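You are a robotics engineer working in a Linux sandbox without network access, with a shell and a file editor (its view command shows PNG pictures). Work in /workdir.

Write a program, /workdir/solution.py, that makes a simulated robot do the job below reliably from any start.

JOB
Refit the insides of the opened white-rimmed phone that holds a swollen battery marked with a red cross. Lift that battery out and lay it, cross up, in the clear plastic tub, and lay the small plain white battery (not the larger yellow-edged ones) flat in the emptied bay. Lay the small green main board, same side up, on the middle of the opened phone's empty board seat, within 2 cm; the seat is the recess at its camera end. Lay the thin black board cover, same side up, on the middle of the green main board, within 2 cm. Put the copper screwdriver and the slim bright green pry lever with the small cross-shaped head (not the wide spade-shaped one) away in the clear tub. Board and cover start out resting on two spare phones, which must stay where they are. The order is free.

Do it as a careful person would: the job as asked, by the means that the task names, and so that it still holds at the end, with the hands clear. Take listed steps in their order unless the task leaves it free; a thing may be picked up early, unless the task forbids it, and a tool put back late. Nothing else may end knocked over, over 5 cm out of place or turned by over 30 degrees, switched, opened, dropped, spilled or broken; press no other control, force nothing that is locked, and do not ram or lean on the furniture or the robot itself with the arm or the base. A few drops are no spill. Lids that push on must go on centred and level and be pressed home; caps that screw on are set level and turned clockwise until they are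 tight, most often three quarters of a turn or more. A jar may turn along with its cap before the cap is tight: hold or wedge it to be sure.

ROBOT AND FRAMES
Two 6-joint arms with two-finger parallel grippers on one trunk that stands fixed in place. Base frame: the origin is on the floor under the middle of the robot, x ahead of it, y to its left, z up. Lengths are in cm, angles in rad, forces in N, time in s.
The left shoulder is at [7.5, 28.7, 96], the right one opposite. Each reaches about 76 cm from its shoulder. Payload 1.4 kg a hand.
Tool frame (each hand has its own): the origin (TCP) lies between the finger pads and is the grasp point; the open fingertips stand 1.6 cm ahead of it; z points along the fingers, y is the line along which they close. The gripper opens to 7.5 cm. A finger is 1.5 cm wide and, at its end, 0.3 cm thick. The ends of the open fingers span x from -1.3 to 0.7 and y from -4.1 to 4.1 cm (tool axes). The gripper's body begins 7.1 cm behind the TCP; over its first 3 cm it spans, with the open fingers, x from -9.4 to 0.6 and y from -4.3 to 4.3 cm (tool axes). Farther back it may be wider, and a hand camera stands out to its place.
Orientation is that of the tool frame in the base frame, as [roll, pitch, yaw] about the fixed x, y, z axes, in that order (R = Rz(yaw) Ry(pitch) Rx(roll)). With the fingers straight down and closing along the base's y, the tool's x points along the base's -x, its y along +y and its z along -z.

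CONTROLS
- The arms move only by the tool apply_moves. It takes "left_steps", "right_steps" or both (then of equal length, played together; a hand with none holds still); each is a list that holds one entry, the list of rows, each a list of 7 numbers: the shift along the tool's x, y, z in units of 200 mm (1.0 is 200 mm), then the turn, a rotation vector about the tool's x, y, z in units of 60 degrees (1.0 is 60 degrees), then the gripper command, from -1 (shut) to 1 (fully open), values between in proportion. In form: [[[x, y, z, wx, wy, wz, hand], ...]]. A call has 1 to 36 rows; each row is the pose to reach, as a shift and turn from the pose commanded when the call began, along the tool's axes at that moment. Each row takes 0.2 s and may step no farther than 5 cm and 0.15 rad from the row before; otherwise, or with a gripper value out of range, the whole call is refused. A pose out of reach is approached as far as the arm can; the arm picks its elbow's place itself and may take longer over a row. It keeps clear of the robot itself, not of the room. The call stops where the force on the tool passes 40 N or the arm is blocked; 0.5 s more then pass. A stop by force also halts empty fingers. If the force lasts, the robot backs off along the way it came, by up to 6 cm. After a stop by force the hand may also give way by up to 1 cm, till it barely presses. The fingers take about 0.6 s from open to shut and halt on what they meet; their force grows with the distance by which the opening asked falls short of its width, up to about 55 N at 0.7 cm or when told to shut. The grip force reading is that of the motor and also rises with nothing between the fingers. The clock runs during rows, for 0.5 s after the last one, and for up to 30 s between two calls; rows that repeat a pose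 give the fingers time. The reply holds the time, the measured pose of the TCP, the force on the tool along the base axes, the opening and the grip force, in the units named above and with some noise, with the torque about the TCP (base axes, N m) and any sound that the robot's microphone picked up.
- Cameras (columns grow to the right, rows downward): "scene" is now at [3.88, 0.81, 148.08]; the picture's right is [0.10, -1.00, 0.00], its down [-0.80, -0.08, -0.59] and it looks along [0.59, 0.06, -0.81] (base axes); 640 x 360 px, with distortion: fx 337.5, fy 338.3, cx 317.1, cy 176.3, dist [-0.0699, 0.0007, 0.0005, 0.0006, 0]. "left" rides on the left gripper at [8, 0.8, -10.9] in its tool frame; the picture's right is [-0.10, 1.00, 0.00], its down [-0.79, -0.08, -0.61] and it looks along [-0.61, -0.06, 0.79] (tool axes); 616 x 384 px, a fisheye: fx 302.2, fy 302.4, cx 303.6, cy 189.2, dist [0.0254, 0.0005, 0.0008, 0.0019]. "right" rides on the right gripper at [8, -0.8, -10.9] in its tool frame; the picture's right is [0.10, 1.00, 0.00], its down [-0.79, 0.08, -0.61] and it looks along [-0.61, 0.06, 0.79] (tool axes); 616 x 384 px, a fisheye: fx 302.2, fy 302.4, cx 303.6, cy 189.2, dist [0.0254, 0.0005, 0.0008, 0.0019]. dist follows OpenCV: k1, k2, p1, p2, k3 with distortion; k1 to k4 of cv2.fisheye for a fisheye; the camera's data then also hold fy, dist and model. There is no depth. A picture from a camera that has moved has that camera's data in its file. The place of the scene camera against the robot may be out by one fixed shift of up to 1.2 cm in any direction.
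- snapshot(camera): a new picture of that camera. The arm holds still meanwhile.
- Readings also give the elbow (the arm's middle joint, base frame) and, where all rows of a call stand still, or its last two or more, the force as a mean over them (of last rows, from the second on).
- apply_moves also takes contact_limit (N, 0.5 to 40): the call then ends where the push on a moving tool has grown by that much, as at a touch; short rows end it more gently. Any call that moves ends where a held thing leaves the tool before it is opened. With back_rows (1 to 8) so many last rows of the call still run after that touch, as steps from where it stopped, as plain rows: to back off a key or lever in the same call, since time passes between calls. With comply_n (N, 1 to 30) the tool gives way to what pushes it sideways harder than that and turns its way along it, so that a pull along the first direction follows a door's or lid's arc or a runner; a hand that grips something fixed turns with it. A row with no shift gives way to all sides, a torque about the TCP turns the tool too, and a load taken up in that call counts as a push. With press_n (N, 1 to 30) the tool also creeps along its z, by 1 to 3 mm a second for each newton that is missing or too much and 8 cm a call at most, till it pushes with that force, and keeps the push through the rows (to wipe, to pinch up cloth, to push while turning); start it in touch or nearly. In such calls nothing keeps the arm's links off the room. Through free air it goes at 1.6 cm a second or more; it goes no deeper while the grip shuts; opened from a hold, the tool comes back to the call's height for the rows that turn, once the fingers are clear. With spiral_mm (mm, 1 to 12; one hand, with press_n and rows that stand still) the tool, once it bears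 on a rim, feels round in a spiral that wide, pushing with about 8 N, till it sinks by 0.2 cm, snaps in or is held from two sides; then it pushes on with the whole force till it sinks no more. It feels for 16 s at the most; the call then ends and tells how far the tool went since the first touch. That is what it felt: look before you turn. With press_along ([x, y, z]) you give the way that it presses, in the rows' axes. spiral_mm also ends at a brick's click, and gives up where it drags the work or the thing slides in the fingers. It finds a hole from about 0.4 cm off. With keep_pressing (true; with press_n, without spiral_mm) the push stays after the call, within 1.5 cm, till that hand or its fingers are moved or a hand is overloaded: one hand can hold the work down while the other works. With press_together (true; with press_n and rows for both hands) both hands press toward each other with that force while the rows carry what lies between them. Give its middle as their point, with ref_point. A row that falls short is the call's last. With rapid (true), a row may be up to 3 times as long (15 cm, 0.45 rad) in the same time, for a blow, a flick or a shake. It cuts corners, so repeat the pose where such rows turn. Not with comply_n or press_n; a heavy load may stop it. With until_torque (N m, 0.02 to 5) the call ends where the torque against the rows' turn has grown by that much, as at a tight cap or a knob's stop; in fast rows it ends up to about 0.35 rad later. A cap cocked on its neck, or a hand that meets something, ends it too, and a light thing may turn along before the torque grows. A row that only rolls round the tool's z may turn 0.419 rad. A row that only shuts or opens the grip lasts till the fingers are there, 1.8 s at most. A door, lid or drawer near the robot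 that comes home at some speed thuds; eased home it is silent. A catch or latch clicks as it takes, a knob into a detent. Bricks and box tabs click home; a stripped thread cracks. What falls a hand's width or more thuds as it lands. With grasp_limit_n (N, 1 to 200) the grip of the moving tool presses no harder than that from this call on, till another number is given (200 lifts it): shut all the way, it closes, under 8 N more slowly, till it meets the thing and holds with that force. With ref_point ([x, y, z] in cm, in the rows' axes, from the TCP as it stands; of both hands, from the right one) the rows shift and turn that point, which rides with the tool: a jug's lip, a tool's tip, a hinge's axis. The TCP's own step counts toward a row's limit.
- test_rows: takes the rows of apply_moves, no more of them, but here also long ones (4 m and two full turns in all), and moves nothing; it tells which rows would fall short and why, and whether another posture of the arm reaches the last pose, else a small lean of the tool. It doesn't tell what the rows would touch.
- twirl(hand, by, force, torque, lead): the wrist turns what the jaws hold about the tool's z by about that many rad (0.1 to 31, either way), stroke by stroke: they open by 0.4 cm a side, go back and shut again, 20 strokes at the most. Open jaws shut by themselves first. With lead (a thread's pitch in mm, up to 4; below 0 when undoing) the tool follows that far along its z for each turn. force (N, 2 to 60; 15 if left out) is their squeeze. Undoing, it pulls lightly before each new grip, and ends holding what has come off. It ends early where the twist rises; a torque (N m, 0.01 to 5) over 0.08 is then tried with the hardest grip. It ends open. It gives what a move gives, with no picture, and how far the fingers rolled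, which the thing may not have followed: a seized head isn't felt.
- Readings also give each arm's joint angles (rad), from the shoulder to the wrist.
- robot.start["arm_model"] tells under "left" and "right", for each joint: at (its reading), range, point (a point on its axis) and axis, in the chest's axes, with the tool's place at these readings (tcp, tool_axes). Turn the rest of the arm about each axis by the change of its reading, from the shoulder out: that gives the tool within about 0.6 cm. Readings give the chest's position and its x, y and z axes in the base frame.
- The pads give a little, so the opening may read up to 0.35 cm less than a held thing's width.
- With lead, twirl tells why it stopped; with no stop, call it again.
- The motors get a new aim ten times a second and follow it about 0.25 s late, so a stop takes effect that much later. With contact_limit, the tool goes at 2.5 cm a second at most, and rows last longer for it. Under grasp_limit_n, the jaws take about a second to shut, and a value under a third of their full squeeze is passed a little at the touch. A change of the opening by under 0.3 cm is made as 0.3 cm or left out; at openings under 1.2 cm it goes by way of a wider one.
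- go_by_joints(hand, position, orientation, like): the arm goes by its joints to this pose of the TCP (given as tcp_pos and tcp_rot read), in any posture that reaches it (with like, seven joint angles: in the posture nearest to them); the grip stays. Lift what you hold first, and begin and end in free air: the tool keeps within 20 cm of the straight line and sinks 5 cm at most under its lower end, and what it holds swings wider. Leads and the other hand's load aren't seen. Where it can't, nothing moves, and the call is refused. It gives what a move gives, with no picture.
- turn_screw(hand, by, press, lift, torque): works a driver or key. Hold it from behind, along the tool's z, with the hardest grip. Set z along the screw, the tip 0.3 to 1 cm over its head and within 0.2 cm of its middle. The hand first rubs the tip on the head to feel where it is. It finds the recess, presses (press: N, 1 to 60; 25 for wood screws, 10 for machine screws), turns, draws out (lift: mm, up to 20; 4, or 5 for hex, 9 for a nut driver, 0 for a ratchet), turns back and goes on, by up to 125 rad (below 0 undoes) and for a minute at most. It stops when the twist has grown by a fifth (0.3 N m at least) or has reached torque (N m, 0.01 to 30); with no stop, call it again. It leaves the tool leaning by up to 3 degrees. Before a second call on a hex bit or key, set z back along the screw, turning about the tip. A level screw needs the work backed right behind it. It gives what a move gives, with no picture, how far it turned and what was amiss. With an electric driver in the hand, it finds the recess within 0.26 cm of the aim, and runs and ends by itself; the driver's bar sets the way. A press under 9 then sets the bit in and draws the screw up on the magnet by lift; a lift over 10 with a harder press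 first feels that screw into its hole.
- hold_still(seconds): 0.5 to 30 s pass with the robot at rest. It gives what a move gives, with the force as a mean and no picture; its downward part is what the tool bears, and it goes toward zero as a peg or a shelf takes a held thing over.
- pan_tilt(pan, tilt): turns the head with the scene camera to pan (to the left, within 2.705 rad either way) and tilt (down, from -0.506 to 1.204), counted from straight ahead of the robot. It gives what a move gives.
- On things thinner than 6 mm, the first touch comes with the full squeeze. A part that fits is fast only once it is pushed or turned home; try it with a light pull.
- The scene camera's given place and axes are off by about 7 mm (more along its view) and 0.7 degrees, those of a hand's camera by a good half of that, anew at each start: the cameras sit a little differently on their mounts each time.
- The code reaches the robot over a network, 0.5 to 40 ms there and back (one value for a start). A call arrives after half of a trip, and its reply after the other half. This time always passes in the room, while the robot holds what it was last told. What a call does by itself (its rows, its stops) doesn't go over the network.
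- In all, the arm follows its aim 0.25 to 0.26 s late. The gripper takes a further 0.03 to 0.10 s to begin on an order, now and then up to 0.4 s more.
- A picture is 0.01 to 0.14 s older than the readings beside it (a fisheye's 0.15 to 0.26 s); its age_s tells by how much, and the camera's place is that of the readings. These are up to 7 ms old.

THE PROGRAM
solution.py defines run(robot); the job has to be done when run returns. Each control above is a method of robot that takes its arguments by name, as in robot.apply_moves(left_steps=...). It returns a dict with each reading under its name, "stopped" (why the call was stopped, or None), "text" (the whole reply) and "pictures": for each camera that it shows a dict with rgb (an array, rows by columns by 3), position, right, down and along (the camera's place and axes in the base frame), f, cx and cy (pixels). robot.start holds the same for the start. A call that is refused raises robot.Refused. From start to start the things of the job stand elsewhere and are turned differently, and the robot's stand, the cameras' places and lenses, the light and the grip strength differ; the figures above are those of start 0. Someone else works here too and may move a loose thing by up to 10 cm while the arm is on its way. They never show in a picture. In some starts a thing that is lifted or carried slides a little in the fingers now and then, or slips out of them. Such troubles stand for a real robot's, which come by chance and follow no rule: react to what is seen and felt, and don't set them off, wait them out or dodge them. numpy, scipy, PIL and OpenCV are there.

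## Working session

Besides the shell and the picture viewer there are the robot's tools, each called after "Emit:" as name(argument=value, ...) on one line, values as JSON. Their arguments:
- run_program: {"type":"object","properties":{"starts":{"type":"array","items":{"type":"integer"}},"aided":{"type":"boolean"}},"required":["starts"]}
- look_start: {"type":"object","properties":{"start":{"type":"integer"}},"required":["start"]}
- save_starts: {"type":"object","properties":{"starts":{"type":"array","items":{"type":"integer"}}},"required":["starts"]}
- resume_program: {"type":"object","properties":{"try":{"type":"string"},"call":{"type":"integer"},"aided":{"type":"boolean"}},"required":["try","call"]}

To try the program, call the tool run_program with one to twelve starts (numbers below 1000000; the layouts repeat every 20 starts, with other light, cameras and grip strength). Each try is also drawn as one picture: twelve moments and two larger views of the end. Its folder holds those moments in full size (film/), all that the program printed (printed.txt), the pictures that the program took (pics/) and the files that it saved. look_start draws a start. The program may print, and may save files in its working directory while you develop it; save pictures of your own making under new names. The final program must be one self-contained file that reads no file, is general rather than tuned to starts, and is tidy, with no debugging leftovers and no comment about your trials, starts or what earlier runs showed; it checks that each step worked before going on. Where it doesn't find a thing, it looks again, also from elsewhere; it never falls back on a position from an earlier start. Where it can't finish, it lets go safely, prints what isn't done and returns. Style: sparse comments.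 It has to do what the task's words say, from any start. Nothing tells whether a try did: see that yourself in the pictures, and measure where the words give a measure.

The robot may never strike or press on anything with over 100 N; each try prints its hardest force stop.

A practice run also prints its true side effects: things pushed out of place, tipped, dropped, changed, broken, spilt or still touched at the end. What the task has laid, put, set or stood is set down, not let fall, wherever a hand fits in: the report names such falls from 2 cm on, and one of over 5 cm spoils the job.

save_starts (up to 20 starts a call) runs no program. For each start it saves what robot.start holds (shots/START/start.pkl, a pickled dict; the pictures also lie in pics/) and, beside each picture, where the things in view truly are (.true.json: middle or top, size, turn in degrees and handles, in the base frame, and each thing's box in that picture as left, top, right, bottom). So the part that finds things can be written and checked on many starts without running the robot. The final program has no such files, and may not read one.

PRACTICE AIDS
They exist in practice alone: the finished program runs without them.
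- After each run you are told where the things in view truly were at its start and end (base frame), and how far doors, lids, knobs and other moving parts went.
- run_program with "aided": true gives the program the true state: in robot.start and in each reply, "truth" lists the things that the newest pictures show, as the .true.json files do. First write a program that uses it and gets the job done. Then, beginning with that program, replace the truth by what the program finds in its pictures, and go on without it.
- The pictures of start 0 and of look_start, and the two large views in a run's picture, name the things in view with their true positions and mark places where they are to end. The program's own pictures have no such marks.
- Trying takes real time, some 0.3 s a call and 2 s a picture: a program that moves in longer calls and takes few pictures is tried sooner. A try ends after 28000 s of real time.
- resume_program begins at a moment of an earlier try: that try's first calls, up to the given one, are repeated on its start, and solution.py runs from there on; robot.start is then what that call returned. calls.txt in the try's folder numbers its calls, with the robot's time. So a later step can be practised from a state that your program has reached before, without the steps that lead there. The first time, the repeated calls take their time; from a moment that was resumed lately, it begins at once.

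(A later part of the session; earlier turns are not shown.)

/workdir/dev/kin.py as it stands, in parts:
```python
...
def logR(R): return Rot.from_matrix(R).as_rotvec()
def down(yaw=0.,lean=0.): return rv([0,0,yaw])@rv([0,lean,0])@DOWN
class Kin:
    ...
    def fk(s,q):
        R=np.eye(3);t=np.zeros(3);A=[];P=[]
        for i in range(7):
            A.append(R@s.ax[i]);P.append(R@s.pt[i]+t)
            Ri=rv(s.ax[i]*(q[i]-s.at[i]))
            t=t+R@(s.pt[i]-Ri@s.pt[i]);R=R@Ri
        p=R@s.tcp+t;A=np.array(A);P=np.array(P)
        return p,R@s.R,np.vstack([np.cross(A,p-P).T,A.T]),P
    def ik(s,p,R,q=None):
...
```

View /workdir/pics/m.png

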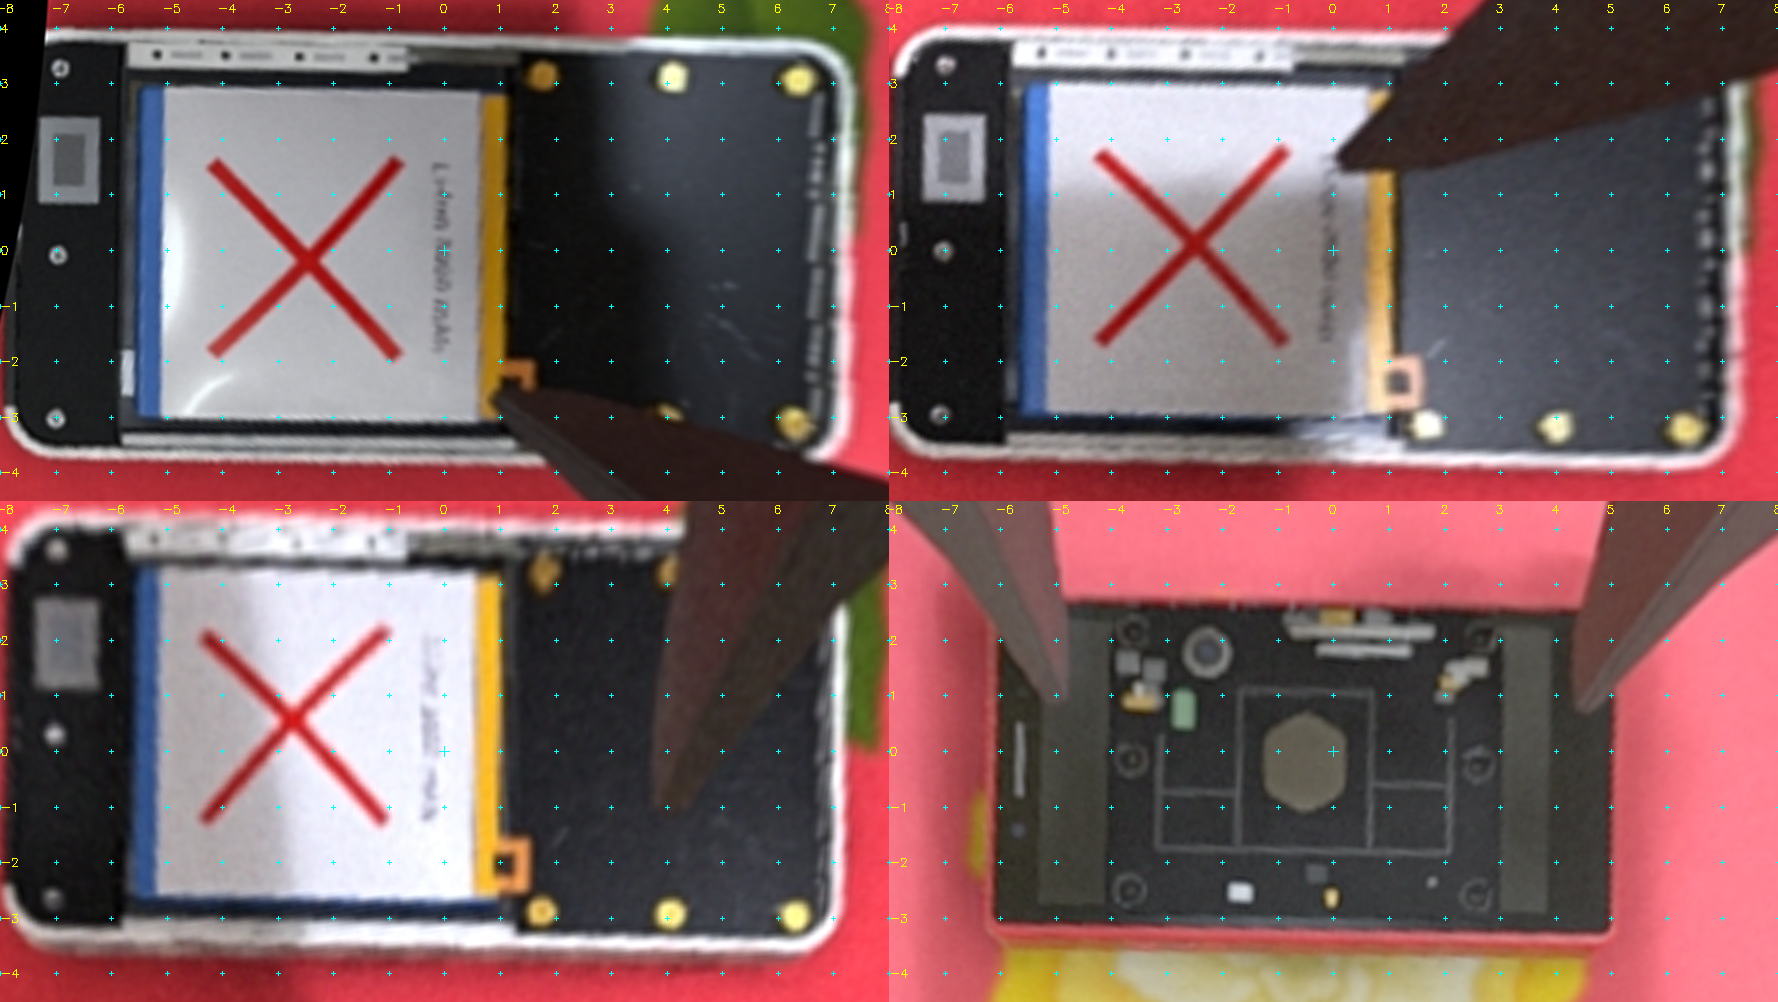

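```bash
cd /workdir && cat > dev/exp_base.py <<'E'
import pickle,time
np.set_printoptions(precision=2,suppress=True,linewidth=200)
LOG=[]
class A:
    def __init__(s,robot,h):
        s.robot=robot;s.h=h;st=robot.start;s.k=Kin(st['arm_model'][h],np.array(st['chest position']));s.read(st);s.cp,s.cR=s.p,s.R;s.g=1.
    def read(s,r):
        s.r=r;s.p=np.array(r[s.h+'_tcp_pos']);s.R=Rot.from_euler('xyz',r[s.h+'_tcp_rot']).as_matrix();s.q=np.array(r[s.h+'_joint angles']);s.F=np.array(r.get(s.h+'_mean force',r[s.h+'_contact_force']))
    def lean(s,p,yaw,l0=0):
        for l in range(l0,60,2):
            R=down(yaw,-np.radians(l));q,e=s.k.ik(np.array(p,float),R)
            if e<.1 and q[3]>.35 and q[4]<1.45: return R
    def move(s,p,R,step=3,hold=1,tag='',**kw):
        p=np.array(p,float);n=max(1,int(np.ceil(max(np.linalg.norm(p-s.cp)/step,np.linalg.norm(logR(s.cR.T@R))/.12))))
        d=np.r_[s.cR.T@(p-s.cp)/20,logR(s.cR.T@R)/(np.pi/3)]
        r=s.robot.apply_moves(**{s.h+'_steps':[[list(map(float,d*min(1,(i+1)/n)))+[s.g] for i in range(n+hold)]]},**kw)
        s.cp,s.cR=p,R;s.read(r)
        print(tag,s.h[0],p,s.p-p,np.degrees(logR(s.R@R.T)).round(1),'F',s.F.round(1),'fk',round(np.linalg.norm(s.k.fk(s.q)[0]-s.p),2),r['stopped'],[k+str(v) for k,v in r.items() if k not in s.robot.start and 'mean' not in k and 'allow' not in k])
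        return r
    def snap(s,tag=''):
        r=s.robot.snapshot(camera=s.h);r['read']=s.r;r['tag']=tag;LOG.append(r);print('pic',len(LOG)-1)
def truth(r):
    t=r['truth'];return {x['name']:x for x in (t if isinstance(t,list) else t['things']) if 'centre' in x}
E
cat dev/kin.py dev/exp_base.py > solution.py; cat >> solution.py <<'E'
def run(robot):
    L,R=A(robot,'left'),A(robot,'right')
    L.move([22,42,100],down(.3));R.move([22,-45,100],down(-.3))
    robot.pan_tilt(pan=-.1,tilt=1.05);r=robot.snapshot(camera='scene');LOG.append(r);T=truth(r)
    def at(n,dz): return np.r_[T[n]['centre'][:2],T[n]['foot_top_z'][1]+1.6+dz]
    def go(a,p,yaw,tag,l0=0):
        Rr=a.lean(p,yaw,l0)
        if Rr is not None: a.move(p,Rr,tag=tag);a.snap(tag)
    def near(n,period): return np.radians((T[n]['yaw']+period/2)%period-period/2)
    ph=at('opened phone',0)
    go(R,ph+[-3,-10,12],.2,'over')
    go(R,at('swollen battery',5),0,'old');go(R,at('swollen battery',1.5),0,'old')
    c=R.cp.copy()
    for ax in range(3):
        for i,d in enumerate([.1,.2,.3,.4,.6,.8,.7,.6,.5,.4,.2,0]):
            p=c.copy();p[ax]+=d;R.move(p,R.cR,tag='step')
            if i in(5,11):R.snap('step')
    go(R,at('screwdriver',4),0,'driver');go(R,at('screwdriver',1.5),0,'driver')
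    go(R,at('pry lever',4),1.57,'pry');go(R,at('pry lever',2.5),1.57,'pry')
    go(R,at('spare battery',6),near('spare battery',90),'new');go(R,at('spare battery',2),near('spare battery',90),'new')
    R.move(R.cp+[0,0,5],R.cR)
    go(R,at('parts tub',3),0,'tub')
    R.move([22,-45,100],down(-.3))
    go(L,ph+[-2,12,12],-.2,'over')
    go(L,at('main board',5),near('main board',90),'board');go(L,at('main board',1.5),near('main board',90),'board')
    go(L,at('board cover',5),0,'cover');go(L,at('board cover',1.5),0,'cover')
    p=np.r_[ph[:2]+[0,26],79.];go(L,p+[0,0,1],0,'touch');L.move(p,L.cR);L.snap('touch')
    for i in range(16):
        L.move(L.cp-[0,0,.2],L.cR,hold=2,tag='down')
        if i%3==2:L.snap('down')
        if L.F[2]>16:break
    L.move(p,L.cR,tag='up');L.snap('up')
    r=L.move(p-[0,0,3.5],L.cR,step=.15,contact_limit=4,tag='contact');print(r['text']);L.snap('contact')
    L.move(L.cp+[0,0,3],L.cR,tag='up3');L.move(L.cp-[0,0,1],L.cR,tag='dn1')
    pickle.dump(LOG,open('log.pkl','wb'))
E
```

```text
(no output)
```

Emit:
run_program(starts=[1,0,6,19], aided=true)

```text
start 1: the program crashed; ended at 7 s after 4 calls; force stops 0; side effects: none; picture: runs/004_start1/film.png
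truly, at the start (base frame, cm): screwdriver middle [35.6, -5.0, 76.5], turned -92.0 degrees; parts tub middle [47.3, -19.1, 78.0], turned -77.0 degrees; pry lever middle [33.0, -9.0, 76.2], turned 0.0 degrees; swollen battery middle [39.4, 4.9, 76.8], turned -90.0 degrees; parts tub top [47.3, -19.1, 76.4], turned -77.0 degrees; spare battery middle [32.3, -28.6, 76.2], turned 13.0 degrees; battery bay top [39.1, 4.9, 76.4], turned -90.0 degrees; main board middle [49.4, 15.1, 77.1], turned 63.0 degrees; board cover seat top [45.4, 5.0, 76.5], turned -90.0 degrees; board cover middle [36.0, 19.0, 77.1], turned -90.0 degrees; swivel cap middle [29.7, -5.0, 77.0], turned to 0.0 degrees (shut 0.0, open 360.0); phone middle [36.0, 19.0, 76.5], turned 0.0 degrees; speaker module middle [34.7, 5.0, 76.6], turned -90.0 degrees; opened phone middle [41.0, 5.0, 76.4], turned -90.0 degrees; small phone frame middle [46.5, -19.5, 76.7], turned 11.0 degrees; small phone frame middle [48.0, -19.3, 77.4], turned 16.0 degrees
truly, at the end (base frame, cm): screwdriver middle [35.6, -5.0, 76.5], turned -92.0 degrees; parts tub middle [47.3, -19.1, 78.0], turned -77.0 degrees; pry lever middle [33.0, -9.0, 76.2], turned 0.0 degrees; swollen battery middle [39.4, 4.9, 76.8], turned -90.0 degrees; parts tub top [47.3, -19.1, 76.4], turned -77.0 degrees; spare battery middle [32.3, -28.6, 76.2], turned 13.0 degrees; battery bay top [39.1, 4.9, 76.4], turned -90.0 degrees; main board middle [49.4, 15.1, 77.1], turned 63.0 degrees; board cover seat top [45.4, 5.0, 76.5], turned -90.0 degrees; board cover middle [36.0, 19.0, 77.1], turned -90.0 degrees; phone middle [36.0, 19.0, 76.5], turned 0.0 degrees; small phone frame middle [46.5, -19.5, 76.7], turned 11.0 degrees; screw dish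 middle [56.5, -37.5, 76.7], turned -90.0 degrees; small phone frame middle [48.0, -19.3, 77.4], turned 16.0 degrees; small phone middle [50.0, 18.0, 76.5], turned 0.0 degrees
truly, parts that move: swivel cap turns from 0 (shut) to 360 (open) degrees: 0 at the start, 0 to 0 on the way, 0 at the end
 l [ 22.  42. 100.] [-0.12  0.17  0.01] [ 0.1 -0.1 -0.1] F [-3.3 -3.5 -4.4] fk 0.04 None []
 r [ 22. -45. 100.] [-0.08  0.25  0.02] [-0.4  0.1 -0.2] F [-3.2  2.  -1.8] fk 0.04 None []
Traceback (most recent call last):
  File "solution.py", line 59, in run
    ph=at('opened phone',0)
  File "solution.py", line 54, in at
    def at(n,dz): return np.r_[T[n]['centre'][:2],T[n]['foot_top_z'][1]+1.6+dz]
                               ~^^^
KeyError: 'opened phone'

start 0: the program crashed; ended at 7 s after 4 calls; force stops 0; side effects: none; picture: runs/004_start0/film.png
truly, at the start (base frame, cm): screwdriver middle [50.6, -10.0, 76.5], turned -92.0 degrees; parts tub middle [63.7, -17.9, 78.0], turned 90.0 degrees; pry lever middle [48.0, -14.0, 76.2], turned 0.0 degrees; swollen battery middle [54.3, -0.1, 76.8], turned -90.0 degrees; parts tub top [63.7, -17.9, 76.4], turned 90.0 degrees; spare battery middle [52.4, -31.5, 76.2], turned 4.0 degrees; battery bay top [54.1, -0.1, 76.4], turned -90.0 degrees; main board middle [65.7, 10.5, 77.1], turned -153.0 degrees; board cover seat top [60.4, 0.0, 76.5], turned -90.0 degrees; board cover middle [51.0, 14.0, 77.1], turned -90.0 degrees; speaker module middle [49.7, 0.0, 76.6], turned -90.0 degrees; phone middle [51.0, 14.0, 76.5], turned 0.0 degrees; opened phone middle [56.0, 0.0, 76.4], turned -90.0 degrees; small phone frame middle [63.1, -17.6, 77.4], turned -177.0 degrees; small phone frame middle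 [64.6, -17.7, 76.7], turned 178.0 degrees
truly, at the end (base frame, cm): screwdriver middle [50.6, -10.0, 76.5], turned -92.0 degrees; parts tub middle [63.7, -17.9, 78.0], turned 90.0 degrees; pry lever middle [48.0, -14.0, 76.2], turned 0.0 degrees; swollen battery middle [54.3, -0.1, 76.8], turned -90.0 degrees; parts tub top [63.7, -17.9, 76.4], turned 90.0 degrees; spare battery middle [52.4, -31.5, 76.2], turned 4.0 degrees; battery bay top [54.1, -0.1, 76.4], turned -90.0 degrees; main board middle [65.7, 10.5, 77.1], turned -153.0 degrees; board cover seat top [60.4, 0.0, 76.5], turned -90.0 degrees; board cover middle [51.0, 14.0, 77.1], turned -90.0 degrees
 l [ 22.  42. 100.] [-0.27 -0.05 -0.06] [0.  0.2 0.1] F [-2.4 -1.2 -0.8] fk 0.04 None []
 r [ 22. -45. 100.] [-0.11  0.41 -0.04] [-0.2  0.2 -0. ] F [-1.8  2.3 -1.8] fk 0.01 None []
Traceback (most recent call last):
  File "solution.py", line 59, in run
    ph=at('opened phone',0)
  File "solution.py", line 54, in at
    def at(n,dz): return np.r_[T[n]['centre'][:2],T[n]['foot_top_z'][1]+1.6+dz]
                               ~^^^
KeyError: 'opened phone'

start 6: the program crashed; ended at 7 s after 4 calls; force stops 0; side effects: none; picture: runs/004_start6/film.png
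truly, at the start (base frame, cm): screwdriver middle [45.6, -10.0, 76.5], turned -92.0 degrees; parts tub middle [58.0, -16.0, 78.0], turned -90.0 degrees; pry lever middle [43.0, -14.0, 76.2], turned 0.0 degrees; swollen battery middle [49.3, -0.1, 76.8], turned -90.0 degrees; parts tub top [58.0, -16.0, 76.4], turned -90.0 degrees; spare battery middle [41.5, -28.7, 76.2], turned -135.0 degrees; battery bay top [49.1, -0.1, 76.4], turned -90.0 degrees; main board middle [61.1, 16.5, 77.1], turned 6.0 degrees; board cover seat top [55.4, 0.0, 76.5], turned -90.0 degrees; board cover middle [46.0, 14.0, 77.1], turned -90.0 degrees; swivel cap middle [39.7, -10.0, 77.0], turned to 0.0 degrees (shut 0.0, open 360.0); phone middle [46.0, 14.0, 76.5], turned 0.0 degrees; speaker module middle [44.7, 0.0, 76.6], turned -90.0 degrees; opened phone middle [51.0, 0.0, 76.4], turned -90.0 degrees; small phone frame middle [57.1, -16.2, 76.7], turned -2.0 degrees; small phone frame middle [58.6, -16.3, 77.4], turned 3.0 degrees
truly, at the end (base frame, cm): screwdriver middle [45.6, -10.0, 76.5], turned -92.0 degrees; parts tub middle [58.0, -16.0, 78.0], turned -90.0 degrees; pry lever middle [43.0, -14.0, 76.2], turned 0.0 degrees; swollen battery middle [49.3, -0.1, 76.8], turned -90.0 degrees; parts tub top [58.0, -16.0, 76.4], turned -90.0 degrees; spare battery middle [41.5, -28.7, 76.2], turned -135.0 degrees; battery bay top [49.1, -0.1, 76.4], turned -90.0 degrees; main board middle [61.1, 16.5, 77.1], turned 6.0 degrees; board cover seat top [55.4, 0.0, 76.5], turned -90.0 degrees; board cover middle [46.0, 14.0, 77.1], turned -90.0 degrees; phone middle [46.0, 14.0, 76.5], turned 0.0 degrees
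truly, parts that move: swivel cap turns from 0 (shut) to 360 (open) degrees: 0 at the start, 0 to 0 on the way, 0 at the end
 l [ 22.  42. 100.] [-0.18  0.   -0.06] [ 0.3  0.2 -0.1] F [-1.7 -1.7 -2.2] fk 0.02 None []
 r [ 22. -45. 100.] [-0.21  0.09 -0.12] [-0.3 -0.2 -0.2] F [-1.   2.6 -1. ] fk 0.01 None []
Traceback (most recent call last):
  File "solution.py", line 59, in run
    ph=at('opened phone',0)
  File "solution.py", line 54, in at
    def at(n,dz): return np.r_[T[n]['centre'][:2],T[n]['foot_top_z'][1]+1.6+dz]
                               ~^^^
KeyError: 'opened phone'

start 19: the program crashed; ended at 7 s after 4 calls; force stops 0; side effects: none; picture: runs/004_start19/film.png
truly, at the start (base frame, cm): screwdriver middle [30.6, -15.0, 76.5], turned -92.0 degrees; parts tub middle [43.0, -21.0, 78.0], turned -90.0 degrees; pry lever middle [28.0, -19.0, 76.2], turned 0.0 degrees; swollen battery middle [34.3, -5.1, 76.8], turned -90.0 degrees; parts tub top [43.0, -21.0, 76.4], turned -90.0 degrees; spare battery middle [26.3, -32.9, 76.2], turned -55.0 degrees; battery bay top [34.1, -5.1, 76.4], turned -90.0 degrees; main board middle [45.6, 4.5, 77.1], turned -35.0 degrees; board cover seat top [40.4, -5.0, 76.5], turned -90.0 degrees; board cover middle [31.0, 9.0, 77.1], turned -90.0 degrees; speaker module middle [29.7, -5.0, 76.6], turned -90.0 degrees; phone middle [31.0, 9.0, 76.5], turned 0.0 degrees; opened phone middle [36.0, -5.0, 76.4], turned -90.0 degrees; swivel cap middle [24.7, -15.0, 77.0], turned to 0.0 degrees (shut 0.0, open 360.0); small phone frame middle [42.1, -21.2, 76.7], turned -2.0 degrees; small phone frame middle [43.6, -21.3, 77.4], turned 3.0 degrees
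truly, at the end (base frame, cm): screwdriver middle [30.6, -15.0, 76.5], turned -92.0 degrees; parts tub middle [43.0, -21.0, 78.0], turned -90.0 degrees; pry lever middle [28.0, -19.0, 76.2], turned 0.0 degrees; swollen battery middle [34.3, -5.1, 76.8], turned -90.0 degrees; parts tub top [43.0, -21.0, 76.4], turned -90.0 degrees; spare battery middle [26.3, -32.9, 76.2], turned -55.0 degrees; battery bay top [34.1, -5.1, 76.4], turned -90.0 degrees; main board middle [45.6, 4.5, 77.1], turned -35.0 degrees; board cover seat top [40.4, -5.0, 76.5], turned -90.0 degrees; board cover middle [31.0, 9.0, 77.1], turned -90.0 degrees; screw dish middle [51.5, -47.5, 76.7], turned -90.0 degrees; swivel cap middle [24.7, -15.0, 77.0], turned to 0.0 degrees (shut 0.0, open 360.0); small phone frame middle [42.1, -21.2, 76.7], turned -2.0 degrees; small phone frame middle [43.6, -21.3, 77.4], turned 3.0 degrees; phone middle [31.0, 9.0, 76.5], turned 0.0 degrees
truly, parts that move: swivel cap turns from 0 (shut) to 360 (open) degrees: 0 at the start, 0 to 0 on the way, 0 at the end
 l [ 22.  42. 100.] [-0.37 -0.16  0.04] [0.1 0.6 0.1] F [-2.3 -1.9 -1.3] fk 0.07 None []
 r [ 22. -45. 100.] [-0.14  0.2  -0.17] [-0.1 -0.1 -0. ] F [-2.4  2.9 -1.5] fk 0.01 None []
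Traceback (most recent call last):
  File "solution.py", line 59, in run
    ph=at('opened phone',0)
  File "solution.py", line 54, in at
    def at(n,dz): return np.r_[T[n]['centre'][:2],T[n]['foot_top_z'][1]+1.6+dz]
                               ~^^^
KeyError: 'opened phone'
```

```bash
cd /workdir && sed -i "s/T=truth(r)/T={**truth(robot.start),**truth(r)}/; s/^def run(robot):/def run(robot):\n    import sys;sys.stdout=open('out.txt','w',buffering=1)/" solution.py
```

```text
(no output)
```

Emit:
run_program(starts=[1,0,6], aided=true)

```text
start 1: the program ran to its end; ended at 98 s after 109 calls; force stops 0; side effects: none; picture: runs/005_start1/film.png
truly, at the start (base frame, cm): screwdriver middle [35.6, -5.0, 76.5], turned -92.0 degrees; parts tub middle [47.3, -19.1, 78.0], turned -77.0 degrees; pry lever middle [33.0, -9.0, 76.2], turned 0.0 degrees; swollen battery middle [39.4, 4.9, 76.8], turned -90.0 degrees; parts tub top [47.3, -19.1, 76.4], turned -77.0 degrees; spare battery middle [32.3, -28.6, 76.2], turned 13.0 degrees; battery bay top [39.1, 4.9, 76.4], turned -90.0 degrees; main board middle [49.4, 15.1, 77.1], turned 63.0 degrees; board cover seat top [45.4, 5.0, 76.5], turned -90.0 degrees; board cover middle [36.0, 19.0, 77.1], turned -90.0 degrees; swivel cap middle [29.7, -5.0, 77.0], turned to 0.0 degrees (shut 0.0, open 360.0); phone middle [36.0, 19.0, 76.5], turned 0.0 degrees; speaker module middle [34.7, 5.0, 76.6], turned -90.0 degrees; opened phone middle [41.0, 5.0, 76.4], turned -90.0 degrees; small phone frame middle [46.5, -19.5, 76.7], turned 11.0 degrees; small phone frame middle [48.0, -19.3, 77.4], turned 16.0 degrees
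truly, at the end (base frame, cm): screwdriver middle [35.6, -5.0, 76.5], turned -92.0 degrees; parts tub middle [47.3, -19.1, 78.0], turned -77.0 degrees; pry lever middle [33.0, -9.0, 76.2], turned 0.0 degrees; swollen battery middle [39.4, 4.9, 76.8], turned -90.0 degrees; parts tub top [47.3, -19.1, 76.4], turned -77.0 degrees; spare battery middle [32.3, -28.6, 76.2], turned 13.0 degrees; battery bay top [39.1, 4.9, 76.4], turned -90.0 degrees; main board middle [49.4, 15.1, 77.1], turned 63.0 degrees; board cover seat top [45.4, 5.0, 76.5], turned -90.0 degrees; board cover middle [36.0, 19.0, 77.1], turned -90.0 degrees; phone middle [36.0, 19.0, 76.5], turned 0.0 degrees; small phone middle [50.0, 18.0, 76.5], turned 0.0 degrees; tiny screw middle [34.5, 8.0, 76.6], turned -90.0 degrees; opened phone middle [41.0, 5.0, 76.4], turned -90.0 degrees; speaker module middle [34.7, 5.0, 76.6], turned -90.0 degrees; tiny screw middle [34.5, 4.8, 76.6], turned -90.0 degrees
truly, parts that move: swivel cap turns from 0 (shut) to 360 (open) degrees: 0 at the start, 0 to 0 on the way, 0 at the end; power key slides from 0 (shut) to 1 (open) mm: -0 at the start, -0 to -0 on the way, -0 at the end

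start 0: the program ran to its end; ended at 103 s after 109 calls; force stops 0; side effects: none; picture: runs/005_start0/film.png
truly, at the start (base frame, cm): screwdriver middle [50.6, -10.0, 76.5], turned -92.0 degrees; parts tub middle [63.7, -17.9, 78.0], turned 90.0 degrees; pry lever middle [48.0, -14.0, 76.2], turned 0.0 degrees; swollen battery middle [54.3, -0.1, 76.8], turned -90.0 degrees; parts tub top [63.7, -17.9, 76.4], turned 90.0 degrees; spare battery middle [52.4, -31.5, 76.2], turned 4.0 degrees; battery bay top [54.1, -0.1, 76.4], turned -90.0 degrees; main board middle [65.7, 10.5, 77.1], turned -153.0 degrees; board cover seat top [60.4, 0.0, 76.5], turned -90.0 degrees; board cover middle [51.0, 14.0, 77.1], turned -90.0 degrees; speaker module middle [49.7, 0.0, 76.6], turned -90.0 degrees; phone middle [51.0, 14.0, 76.5], turned 0.0 degrees; opened phone middle [56.0, 0.0, 76.4], turned -90.0 degrees; small phone frame middle [63.1, -17.6, 77.4], turned -177.0 degrees; small phone frame middle [64.6, -17.7, 76.7], turned 178.0 degrees
truly, at the end (base frame, cm): screwdriver middle [50.6, -10.0, 76.5], turned -92.0 degrees; parts tub middle [63.7, -17.9, 78.0], turned 90.0 degrees; pry lever middle [48.0, -14.0, 76.2], turned 0.0 degrees; swollen battery middle [54.3, -0.1, 76.8], turned -90.0 degrees; parts tub top [63.7, -17.9, 76.4], turned 90.0 degrees; spare battery middle [52.4, -31.5, 76.2], turned 4.0 degrees; battery bay top [54.1, -0.1, 76.4], turned -90.0 degrees; main board middle [65.7, 10.5, 77.1], turned -153.0 degrees; board cover seat top [60.4, 0.0, 76.5], turned -90.0 degrees; board cover middle [51.0, 14.0, 77.1], turned -90.0 degrees; phone middle [51.0, 14.0, 76.5], turned 0.0 degrees; small phone middle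 [65.0, 13.0, 76.5], turned 0.0 degrees; tiny screw middle [49.5, 3.0, 76.6], turned -90.0 degrees; opened phone middle [56.0, 0.0, 76.4], turned -90.0 degrees; speaker module middle [49.7, 0.0, 76.6], turned -90.0 degrees; tiny screw middle [49.5, -0.2, 76.6], turned -90.0 degrees
truly, parts that move: swivel cap turns from 0 (shut) to 360 (open) degrees: 0 at the start, 0 to 0 on the way, 0 at the end; wallet flap turns from 178 (shut) to 0 (open) degrees: 0 at the start, 0 to 0 on the way, 0 at the end; tweezer leg turns from 0 (shut) to 3 (open) degrees: -0 at the start, -0 to -0 on the way, -0 at the end; power key slides from 0 (shut) to 1 (open) mm: -0 at the start, -0 to -0 on the way, -0 at the end

start 6: the program ran to its end; ended at 102 s after 109 calls; force stops 0; side effects: none; picture: runs/005_start6/film.png
truly, at the start (base frame, cm): screwdriver middle [45.6, -10.0, 76.5], turned -92.0 degrees; parts tub middle [58.0, -16.0, 78.0], turned -90.0 degrees; pry lever middle [43.0, -14.0, 76.2], turned 0.0 degrees; swollen battery middle [49.3, -0.1, 76.8], turned -90.0 degrees; parts tub top [58.0, -16.0, 76.4], turned -90.0 degrees; spare battery middle [41.5, -28.7, 76.2], turned -135.0 degrees; battery bay top [49.1, -0.1, 76.4], turned -90.0 degrees; main board middle [61.1, 16.5, 77.1], turned 6.0 degrees; board cover seat top [55.4, 0.0, 76.5], turned -90.0 degrees; board cover middle [46.0, 14.0, 77.1], turned -90.0 degrees; swivel cap middle [39.7, -10.0, 77.0], turned to 0.0 degrees (shut 0.0, open 360.0); phone middle [46.0, 14.0, 76.5], turned 0.0 degrees; speaker module middle [44.7, 0.0, 76.6], turned -90.0 degrees; opened phone middle [51.0, 0.0, 76.4], turned -90.0 degrees; small phone frame middle [57.1, -16.2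, 76.7], turned -2.0 degrees; small phone frame middle [58.6, -16.3, 77.4], turned 3.0 degrees
truly, at the end (base frame, cm): screwdriver middle [45.6, -10.0, 76.5], turned -92.0 degrees; parts tub middle [58.0, -16.0, 78.0], turned -90.0 degrees; pry lever middle [43.0, -14.0, 76.2], turned 0.0 degrees; swollen battery middle [49.3, -0.1, 76.8], turned -90.0 degrees; parts tub top [58.0, -16.0, 76.4], turned -90.0 degrees; spare battery middle [41.5, -28.7, 76.2], turned -135.0 degrees; battery bay top [49.1, -0.1, 76.4], turned -90.0 degrees; main board middle [61.1, 16.5, 77.1], turned 6.0 degrees; board cover seat top [55.4, 0.0, 76.5], turned -90.0 degrees; board cover middle [46.0, 14.0, 77.1], turned -90.0 degrees; phone middle [46.0, 14.0, 76.5], turned 0.0 degrees; small phone middle [60.0, 13.0, 76.5], turned 0.0 degrees; opened phone middle [51.0, 0.0, 76.4], turned -90.0 degrees; speaker module middle [44.7, 0.0, 76.6], turned -90.0 degrees; tweezer leg middle [83.9, 16.7, 77.6], turned to -0.0 degrees (shut 0.0, open 3.0); tweezers middle [84.8, 16.8, 77.2], turned -106.0 degrees
truly, parts that move: swivel cap turns from 0 (shut) to 360 (open) degrees: 0 at the start, 0 to 0 on the way, 0 at the end; tweezer leg turns from 0 (shut) to 3 (open) degrees: -0 at the start, -0 to -0 on the way, -0 at the end; power key slides from 0 (shut) to 1 (open) mm: -0 at the start, -0 to -0 on the way, -0 at the end
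```

```bash
cd /workdir; cut -c1-150 runs/005_start1/out.txt | grep -v -E "^(right_|chest|head)" | sed 's/None \[\]//; s/  */ /g'
```

```text
 l [ 22. 42. 100.] [-0.08 0.22 -0.02] [ 0.3 -0.2 -0.3] F [ 0. 1.3 -0.5] fk 0.02 
 r [ 22. -45. 100.] [-0.12 0.26 0.06] [-0.3 0.2 0.2] F [-2.7 3.7 -3.5] fk 0.05 
over r [38. -5. 90.3] [ 0.04 -0.11 0.37] [ 0.3 -0.2 0.3] F [-5.6 -5. -1.4] fk 0.05 
pic 1
old r [39.4 4.9 83.8] [ 0.05 -0.15 0.53] [ 0.4 -0.4 0.1] F [-1.7 -2.4 0.1] fk 0.06 
pic 2
old r [39.4 4.9 80.3] [0.17 0.15 0.86] [ 0.6 -0.7 0.1] F [-2.2 -3. 1.3] fk 0.07 
pic 3
step r [39.5 4.9 80.3] [0.03 0.1 0.63] [ 0.4 -0.4 0.1] F [-3.2 -2.7 0.8] fk 0.08 
step r [39.6 4.9 80.3] [-0.02 0.05 0.58] [ 0.4 -0.4 -0. ] F [-6.4 -5.3 0.5] fk 0.04 
step r [39.7 4.9 80.3] [-0.06 0.1 0.49] [ 0.4 -0.4 -0. ] F [-5.4 -5.2 -0.4] fk 0.03 
step r [39.8 4.9 80.3] [0. 0.15 0.49] [ 0.4 -0.5 -0.1] F [-6.1 -5.2 -0.1] fk 0.03 
step r [40. 4.9 80.3] [-0.02 0.18 0.54] [ 0.5 -0.5 -0.2] F [-0.7 -0.8 -0.2] fk 0.03 
step r [40.2 4.9 80.3] [-0.08 0.26 0.49] [ 0.4 -0.4 -0.2] F [-6.5 -5.2 0.1] fk 0.06 
pic 4
step r [40.1 4.9 80.3] [0.01 0.26 0.39] [ 0.4 -0.5 -0.2] F [-0.3 2.3 1.3] fk 0.02 
step r [40. 4.9 80.3] [0.08 0.29 0.39] [ 0.4 -0.4 -0.1] F [ 0.7 -0.2 1.1] fk 0.06 
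step r [39.9 4.9 80.3] [-0.16 0.03 -0.19] [-0.2 0.3 -0.1] F [3.3 3. 0.7] fk 0.06 
step r [39.8 4.9 80.3] [-0.25 -0.1 -0.51] [-0.5 0.5 -0.1] F [ 4.4 4.4 -0.4] fk 0.04 
step r [39.6 4.9 80.3] [-0.19 -0.09 -0.65] [-0.6 0.6 -0. ] F [ 5.5 5.3 -0.8] fk 0.05 
step r [39.4 4.9 80.3] [-0.14 -0.2 -0.69] [-0.6 0.7 0.1] F [ 9.2 7. -0.1] fk 0.03 
pic 5
step r [39.4 5. 80.3] [-0.17 -0.29 -0.71] [-0.6 0.7 0.1] F [ 4.5 4.4 -1.2] fk 0.01 
step r [39.4 5.1 80.3] [-0.18 -0.35 -0.72] [-0.7 0.7 0.1] F [ 0.7 -0.2 -0.6] fk 0.07 
step r [39.4 5.2 80.3] [-0.15 -0.32 -0.55] [-0.5 0.5 0.1] F [-1.1 -2.2 -1. ] fk 0.04 
step r [39.4 5.3 80.3] [ 0.01 -0.24 -0.21] [-0.2 0.2 0.1] F [-1.7 -3.4 -1. ] fk 0.06 
step r [39.4 5.5 80.3] [ 0.27 -0.14 0.39] [ 0.4 -0.5 0.1] F [-4. -4.5 0.1] fk 0.02 
step r [39.4 5.7 80.3] [ 0.22 -0.11 0.51] [ 0.4 -0.4 0.1] F [-6. -6.3 -1. ] fk 0.03 
pic 6
step r [39.4 5.6 80.3] [ 0.24 -0. 0.51] [ 0.5 -0.5 0.1] F [-4.6 -4.8 0.6] fk 0.03 
step r [39.4 5.5 80.3] [0.2 0.03 0.4 ] [ 0.4 -0.4 0.1] F [2.1 1.1 0.1] fk 0.04 
step r [39.4 5.4 80.3] [0.13 0.05 0.2 ] [ 0.2 -0.2 0.1] F [2.3 1.9 0.9] fk 0.03 
step r [39.4 5.3 80.3] [-0.09 -0.12 -0.31] [-0.3 0.3 0. ] F [3.7 4.3 0.1] fk 0.05 
step r [39.4 5.1 80.3] [-0.17 -0.04 -0.53] [-0.5 0.5 -0. ] F [ 5.6 4.4 -0.4] fk 0.06 
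step r [39.4 4.9 80.3] [-0.28 -0.09 -0.81] [-0.7 0.7 -0.1] F [ 5.4 5.2 -0.7] fk 0.05 
pic 7
step r [39.4 4.9 80.4] [-0.33 -0.15 -0.7 ] [-0.6 0.7 -0.1] F [ 5.3 5.3 -0.9] fk 0.08 
step r [39.4 4.9 80.5] [-0.37 -0.19 -0.79] [-0.7 0.8 -0.1] F [-0.4 -0.6 -1.9] fk 0.05 
step r [39.4 4.9 80.6] [-0.35 -0.2 -0.87] [-0.7 0.8 -0.1] F [-3.5 -2.4 -0.7] fk 0.03 
step r [39.4 4.9 80.7] [-0.37 -0.15 -0.93] [-0.7 0.8 -0.1] F [ 2.6 1.3 -1.1] fk 0.07 
step r [39.4 4.9 80.9] [-0.42 -0.24 -1.06] [-0.9 0.9 -0.1] F [ 0.3 0.5 -1.9] fk 0.04 
step r [39.4 4.9 81.1] [-0.43 -0.22 -1.12] [-0.8 0.9 -0.1] F [-0.4 0.5 -1.8] fk 0.05 
pic 8
step r [39.4 4.9 81. ] [-0.31 -0.12 -0.85] [-0.6 0.7 -0.1] F [-0.3 -1. -2.2] fk 0.06 
step r [39.4 4.9 80.9] [-0.3 -0.12 -0.74] [-0.6 0.7 -0.1] F [-0.3 0.2 -2.4] fk 0.07 
step r [39.4 4.9 80.8] [-0.29 -0.11 -0.64] [-0.6 0.6 -0.1] F [-1.5 -0.3 -1.7] fk 0.05 
step r [39.4 4.9 80.7] [-0.28 -0.1 -0.54] [-0.6 0.6 -0.1] F [-1.4 -0.9 -1.4] fk 0.05 
step r [39.4 4.9 80.5] [-0.2 0.01 -0.37] [-0.3 0.4 -0.1] F [ 4.3 3.6 -0.1] fk 0.04 
step r [39.4 4.9 80.3] [-0.23 -0.03 -0.38] [-0.4 0.4 -0.1] F [ 2.7 1.6 -1.3] fk 0.04 
pic 9
driver r [35.6 -5. 83. ] [-0.1 0.08 -0.39] [-0.4 0.5 -0.2] F [ 3.9 3.5 -0.3] fk 0.05 
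pic 10
driver r [35.6 -5. 80.5] [0.22 0.29 0.7 ] [ 0.5 -0.8 -0.2] F [-1.7 0. 1.7] fk 0.02 
pic 11
pry r [33. -9. 82.1] [-0.04 -0.18 -0.25] [-0.4 0.4 -0.4] F [ 1.2 0.3 -1. ] fk 0.02 
pic 12
pry r [33. -9. 80.6] [0.24 0.15 0.55] [ 0.6 -0.7 -0.3] F [-1.1 -1. 1.3] fk 0.06 
pic 13
new r [ 32.3 -28.6 84. ] [ 0.26 0.15 -0.24] [-0.1 0.1 0.5] F [ 3.4 1.7 -0.6] fk 0.02 
pic 14
new r [ 32.3 -28.6 80. ] [0.29 0.18 0.31] [-0.1 -0.4 0.4] F [ 0.7 -0.1 1.9] fk 0.04 
pic 15
 r [ 32.3 -28.6 85. ] [-0.23 0.05 -0.33] [-0.2 0.8 0.3] F [-0.2 1.1 -1.5] fk 0.02 
tub r [ 47.3 -19.1 84.6] [ 0.15 -0.04 0.18] [-0. -0.6 0.3] F [-6.5 -2.2 -0.8] fk 0.04 
pic 16
 r [ 22. -45. 100.] [ 0.04 0.1 -0.46] [0.2 0.7 0. ] F [-1.2 1.9 -3. ] fk 0.06 
over l [39. 17. 90.3] [-0.1 0.12 0.22] [-0.3 -0.2 -0.1] F [-5.2 1.5 -1.3] fk 0.04 
pic 17
board l [49.4 15.1 83.8] [ 0.11 -0.22 0.52] [-0.2 -0.7 0.1] F [ 6.1 -2.4 1.9] fk 0.02 
pic 18
board l [49.4 15.1 80.3] [ 0.18 -0.28 0.75] [-0.2 -0.9 -0. ] F [ 1.5 -1.5 1.4] fk 0.04 
pic 19
cover l [36. 19. 83.8] [-0.27 -0.2 -0.11] [ 0.3 0.8 -0.6] F [ 4.4 -1.1 -0.4] fk 0.04 
pic 20
cover l [36. 19. 80.3] [ 0.02 -0.23 0.56] [-0.1 -0.6 -0.5] F [-0.7 0.2 0.8] fk 0.06 
pic 21
touch l [41. 31. 80.] [-0.14 -0.01 0.18] [ 0.4 -0.4 0.1] F [-5.6 0. 1.1] fk 0.04 
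pic 22
 l [41. 31. 79.] [-0.05 0.02 0.4 ] [ 0.4 -0.2 0.1] F [-1.3 0. 1.3] fk 0.08 
pic 23
down l [41. 31. 78.8] [-0.07 0.03 0.43] [0.4 0. 0.1] F [-2. -0.6 1.6] fk 0.05 
down l [41. 31. 78.6] [0.01 0.03 0.47] [ 0.4 -0.2 0.1] F [-2.4 -0.5 2. ] fk 0.07 
down l [41. 31. 78.4] [0.09 0.03 0.49] [ 0.4 -0.3 -0. ] F [-1.2 -0.5 1.5] fk 0.07 
pic 24
down l [41. 31. 78.2] [0.12 0.04 0.49] [ 0.4 -0.3 -0. ] F [-2. -0.7 1.5] fk 0.05 
down l [41. 31. 78.] [0.16 0.01 0.54] [ 0.4 -0.4 -0. ] F [-1. -0.1 1.6] fk 0.04 
down l [41. 31. 77.8] [0.26 0.04 0.49] [ 0.4 -0.5 -0. ] F [-0.1 -0.2 1.6] fk 0.05 
pic 25
down l [41. 31. 77.6] [0.27 0.01 0.53] [ 0.4 -0.5 -0. ] F [-0.3 -0.4 2.1] fk 0.04 
down l [41. 31. 77.4] [0.3 0.03 0.53] [ 0.4 -0.5 -0. ] F [-0.3 -0.1 1.5] fk 0.03 
down l [41. 31. 77.2] [0.33 0.06 0.52] [ 0.4 -0.6 0. ] F [ 0.1 -0.4 1.9] fk 0.03 
pic 26
down l [41. 31. 77.] [0.34 0.07 0.61] [ 0.3 -0.6 0. ] F [ 1.6 -0.2 3.2] fk 0.05 
down l [41. 31. 76.8] [0.35 0.05 0.79] [ 0.3 -0.6 0. ] F [ 1.3 -0.1 3.6] fk 0.04 
down l [41. 31. 76.6] [0.35 0.03 0.98] [ 0.3 -0.6 0. ] F [-1.3 0.2 5. ] fk 0.05 
pic 27
down l [41. 31. 76.4] [0.35 0.02 1.16] [ 0.3 -0.6 0. ] F [-1.4 0.2 6.2] fk 0.07 
down l [41. 31. 76.2] [0.36 0.03 1.37] [ 0.3 -0.6 -0.1] F [-2.2 0.5 6.6] fk 0.03 
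down l [41. 31. 76.] [0.36 0.02 1.55] [ 0.3 -0.6 -0.1] F [-1.9 0.3 7.8] fk 0.05 
pic 28
down l [41. 31. 75.8] [0.36 0.01 1.74] [ 0.2 -0.6 -0.1] F [-2.1 0.1 9. ] fk 0.04 
up l [41. 31. 79.] [-0.54 -0.03 -0.64] [ 0.2 1.3 -0.1] F [ 1.2 0. -3.1] fk 0.02 
pic 29
contact l [41. 31. 75.5] [-0.53 0.03 2.83] [ 0.2 1.3 -0. ] F [ 0.4 0. -0.3] fk 0.02 stopped in row 3 (left hand): the force on the tool changed
clock: 96.5
left_tcp_pos: [40.47, 31.03, 78.33]
left_tcp_rot: [3.138, -0.023, 3.141]
left_contact_force: [0.4, 0.0, -0.3]
left_moment: [0.01, 0.05, 0.02]
left_finger_gap: 7.51
left_grasp_force: 0.1
left_joint angles: [-0.024, 0.682, 0.0, 1.73, 0.754, 1.576, -0.024]
left_elbow: [24.6, 30.5, 116.51]
left joints allow a turn about the tool's z of: [2.094, -2.094]
stopped in row 3 (left hand): the force on the tool changed by as much as was asked; the commanded pose now lies on the row's line, as far along as th
pic 30
up3 l [41. 31. 78.5] [-0.8 0.01 2.29] [ 0.2 2.2 -0. ] F [-0.7 1.7 -1.8] fk 0.06 
dn1 l [41. 31. 77.5] [-0.42 0.04 3. ] [ 0.2 1.1 -0. ] F [3.7 0.4 1.2] fk 0.09 
```

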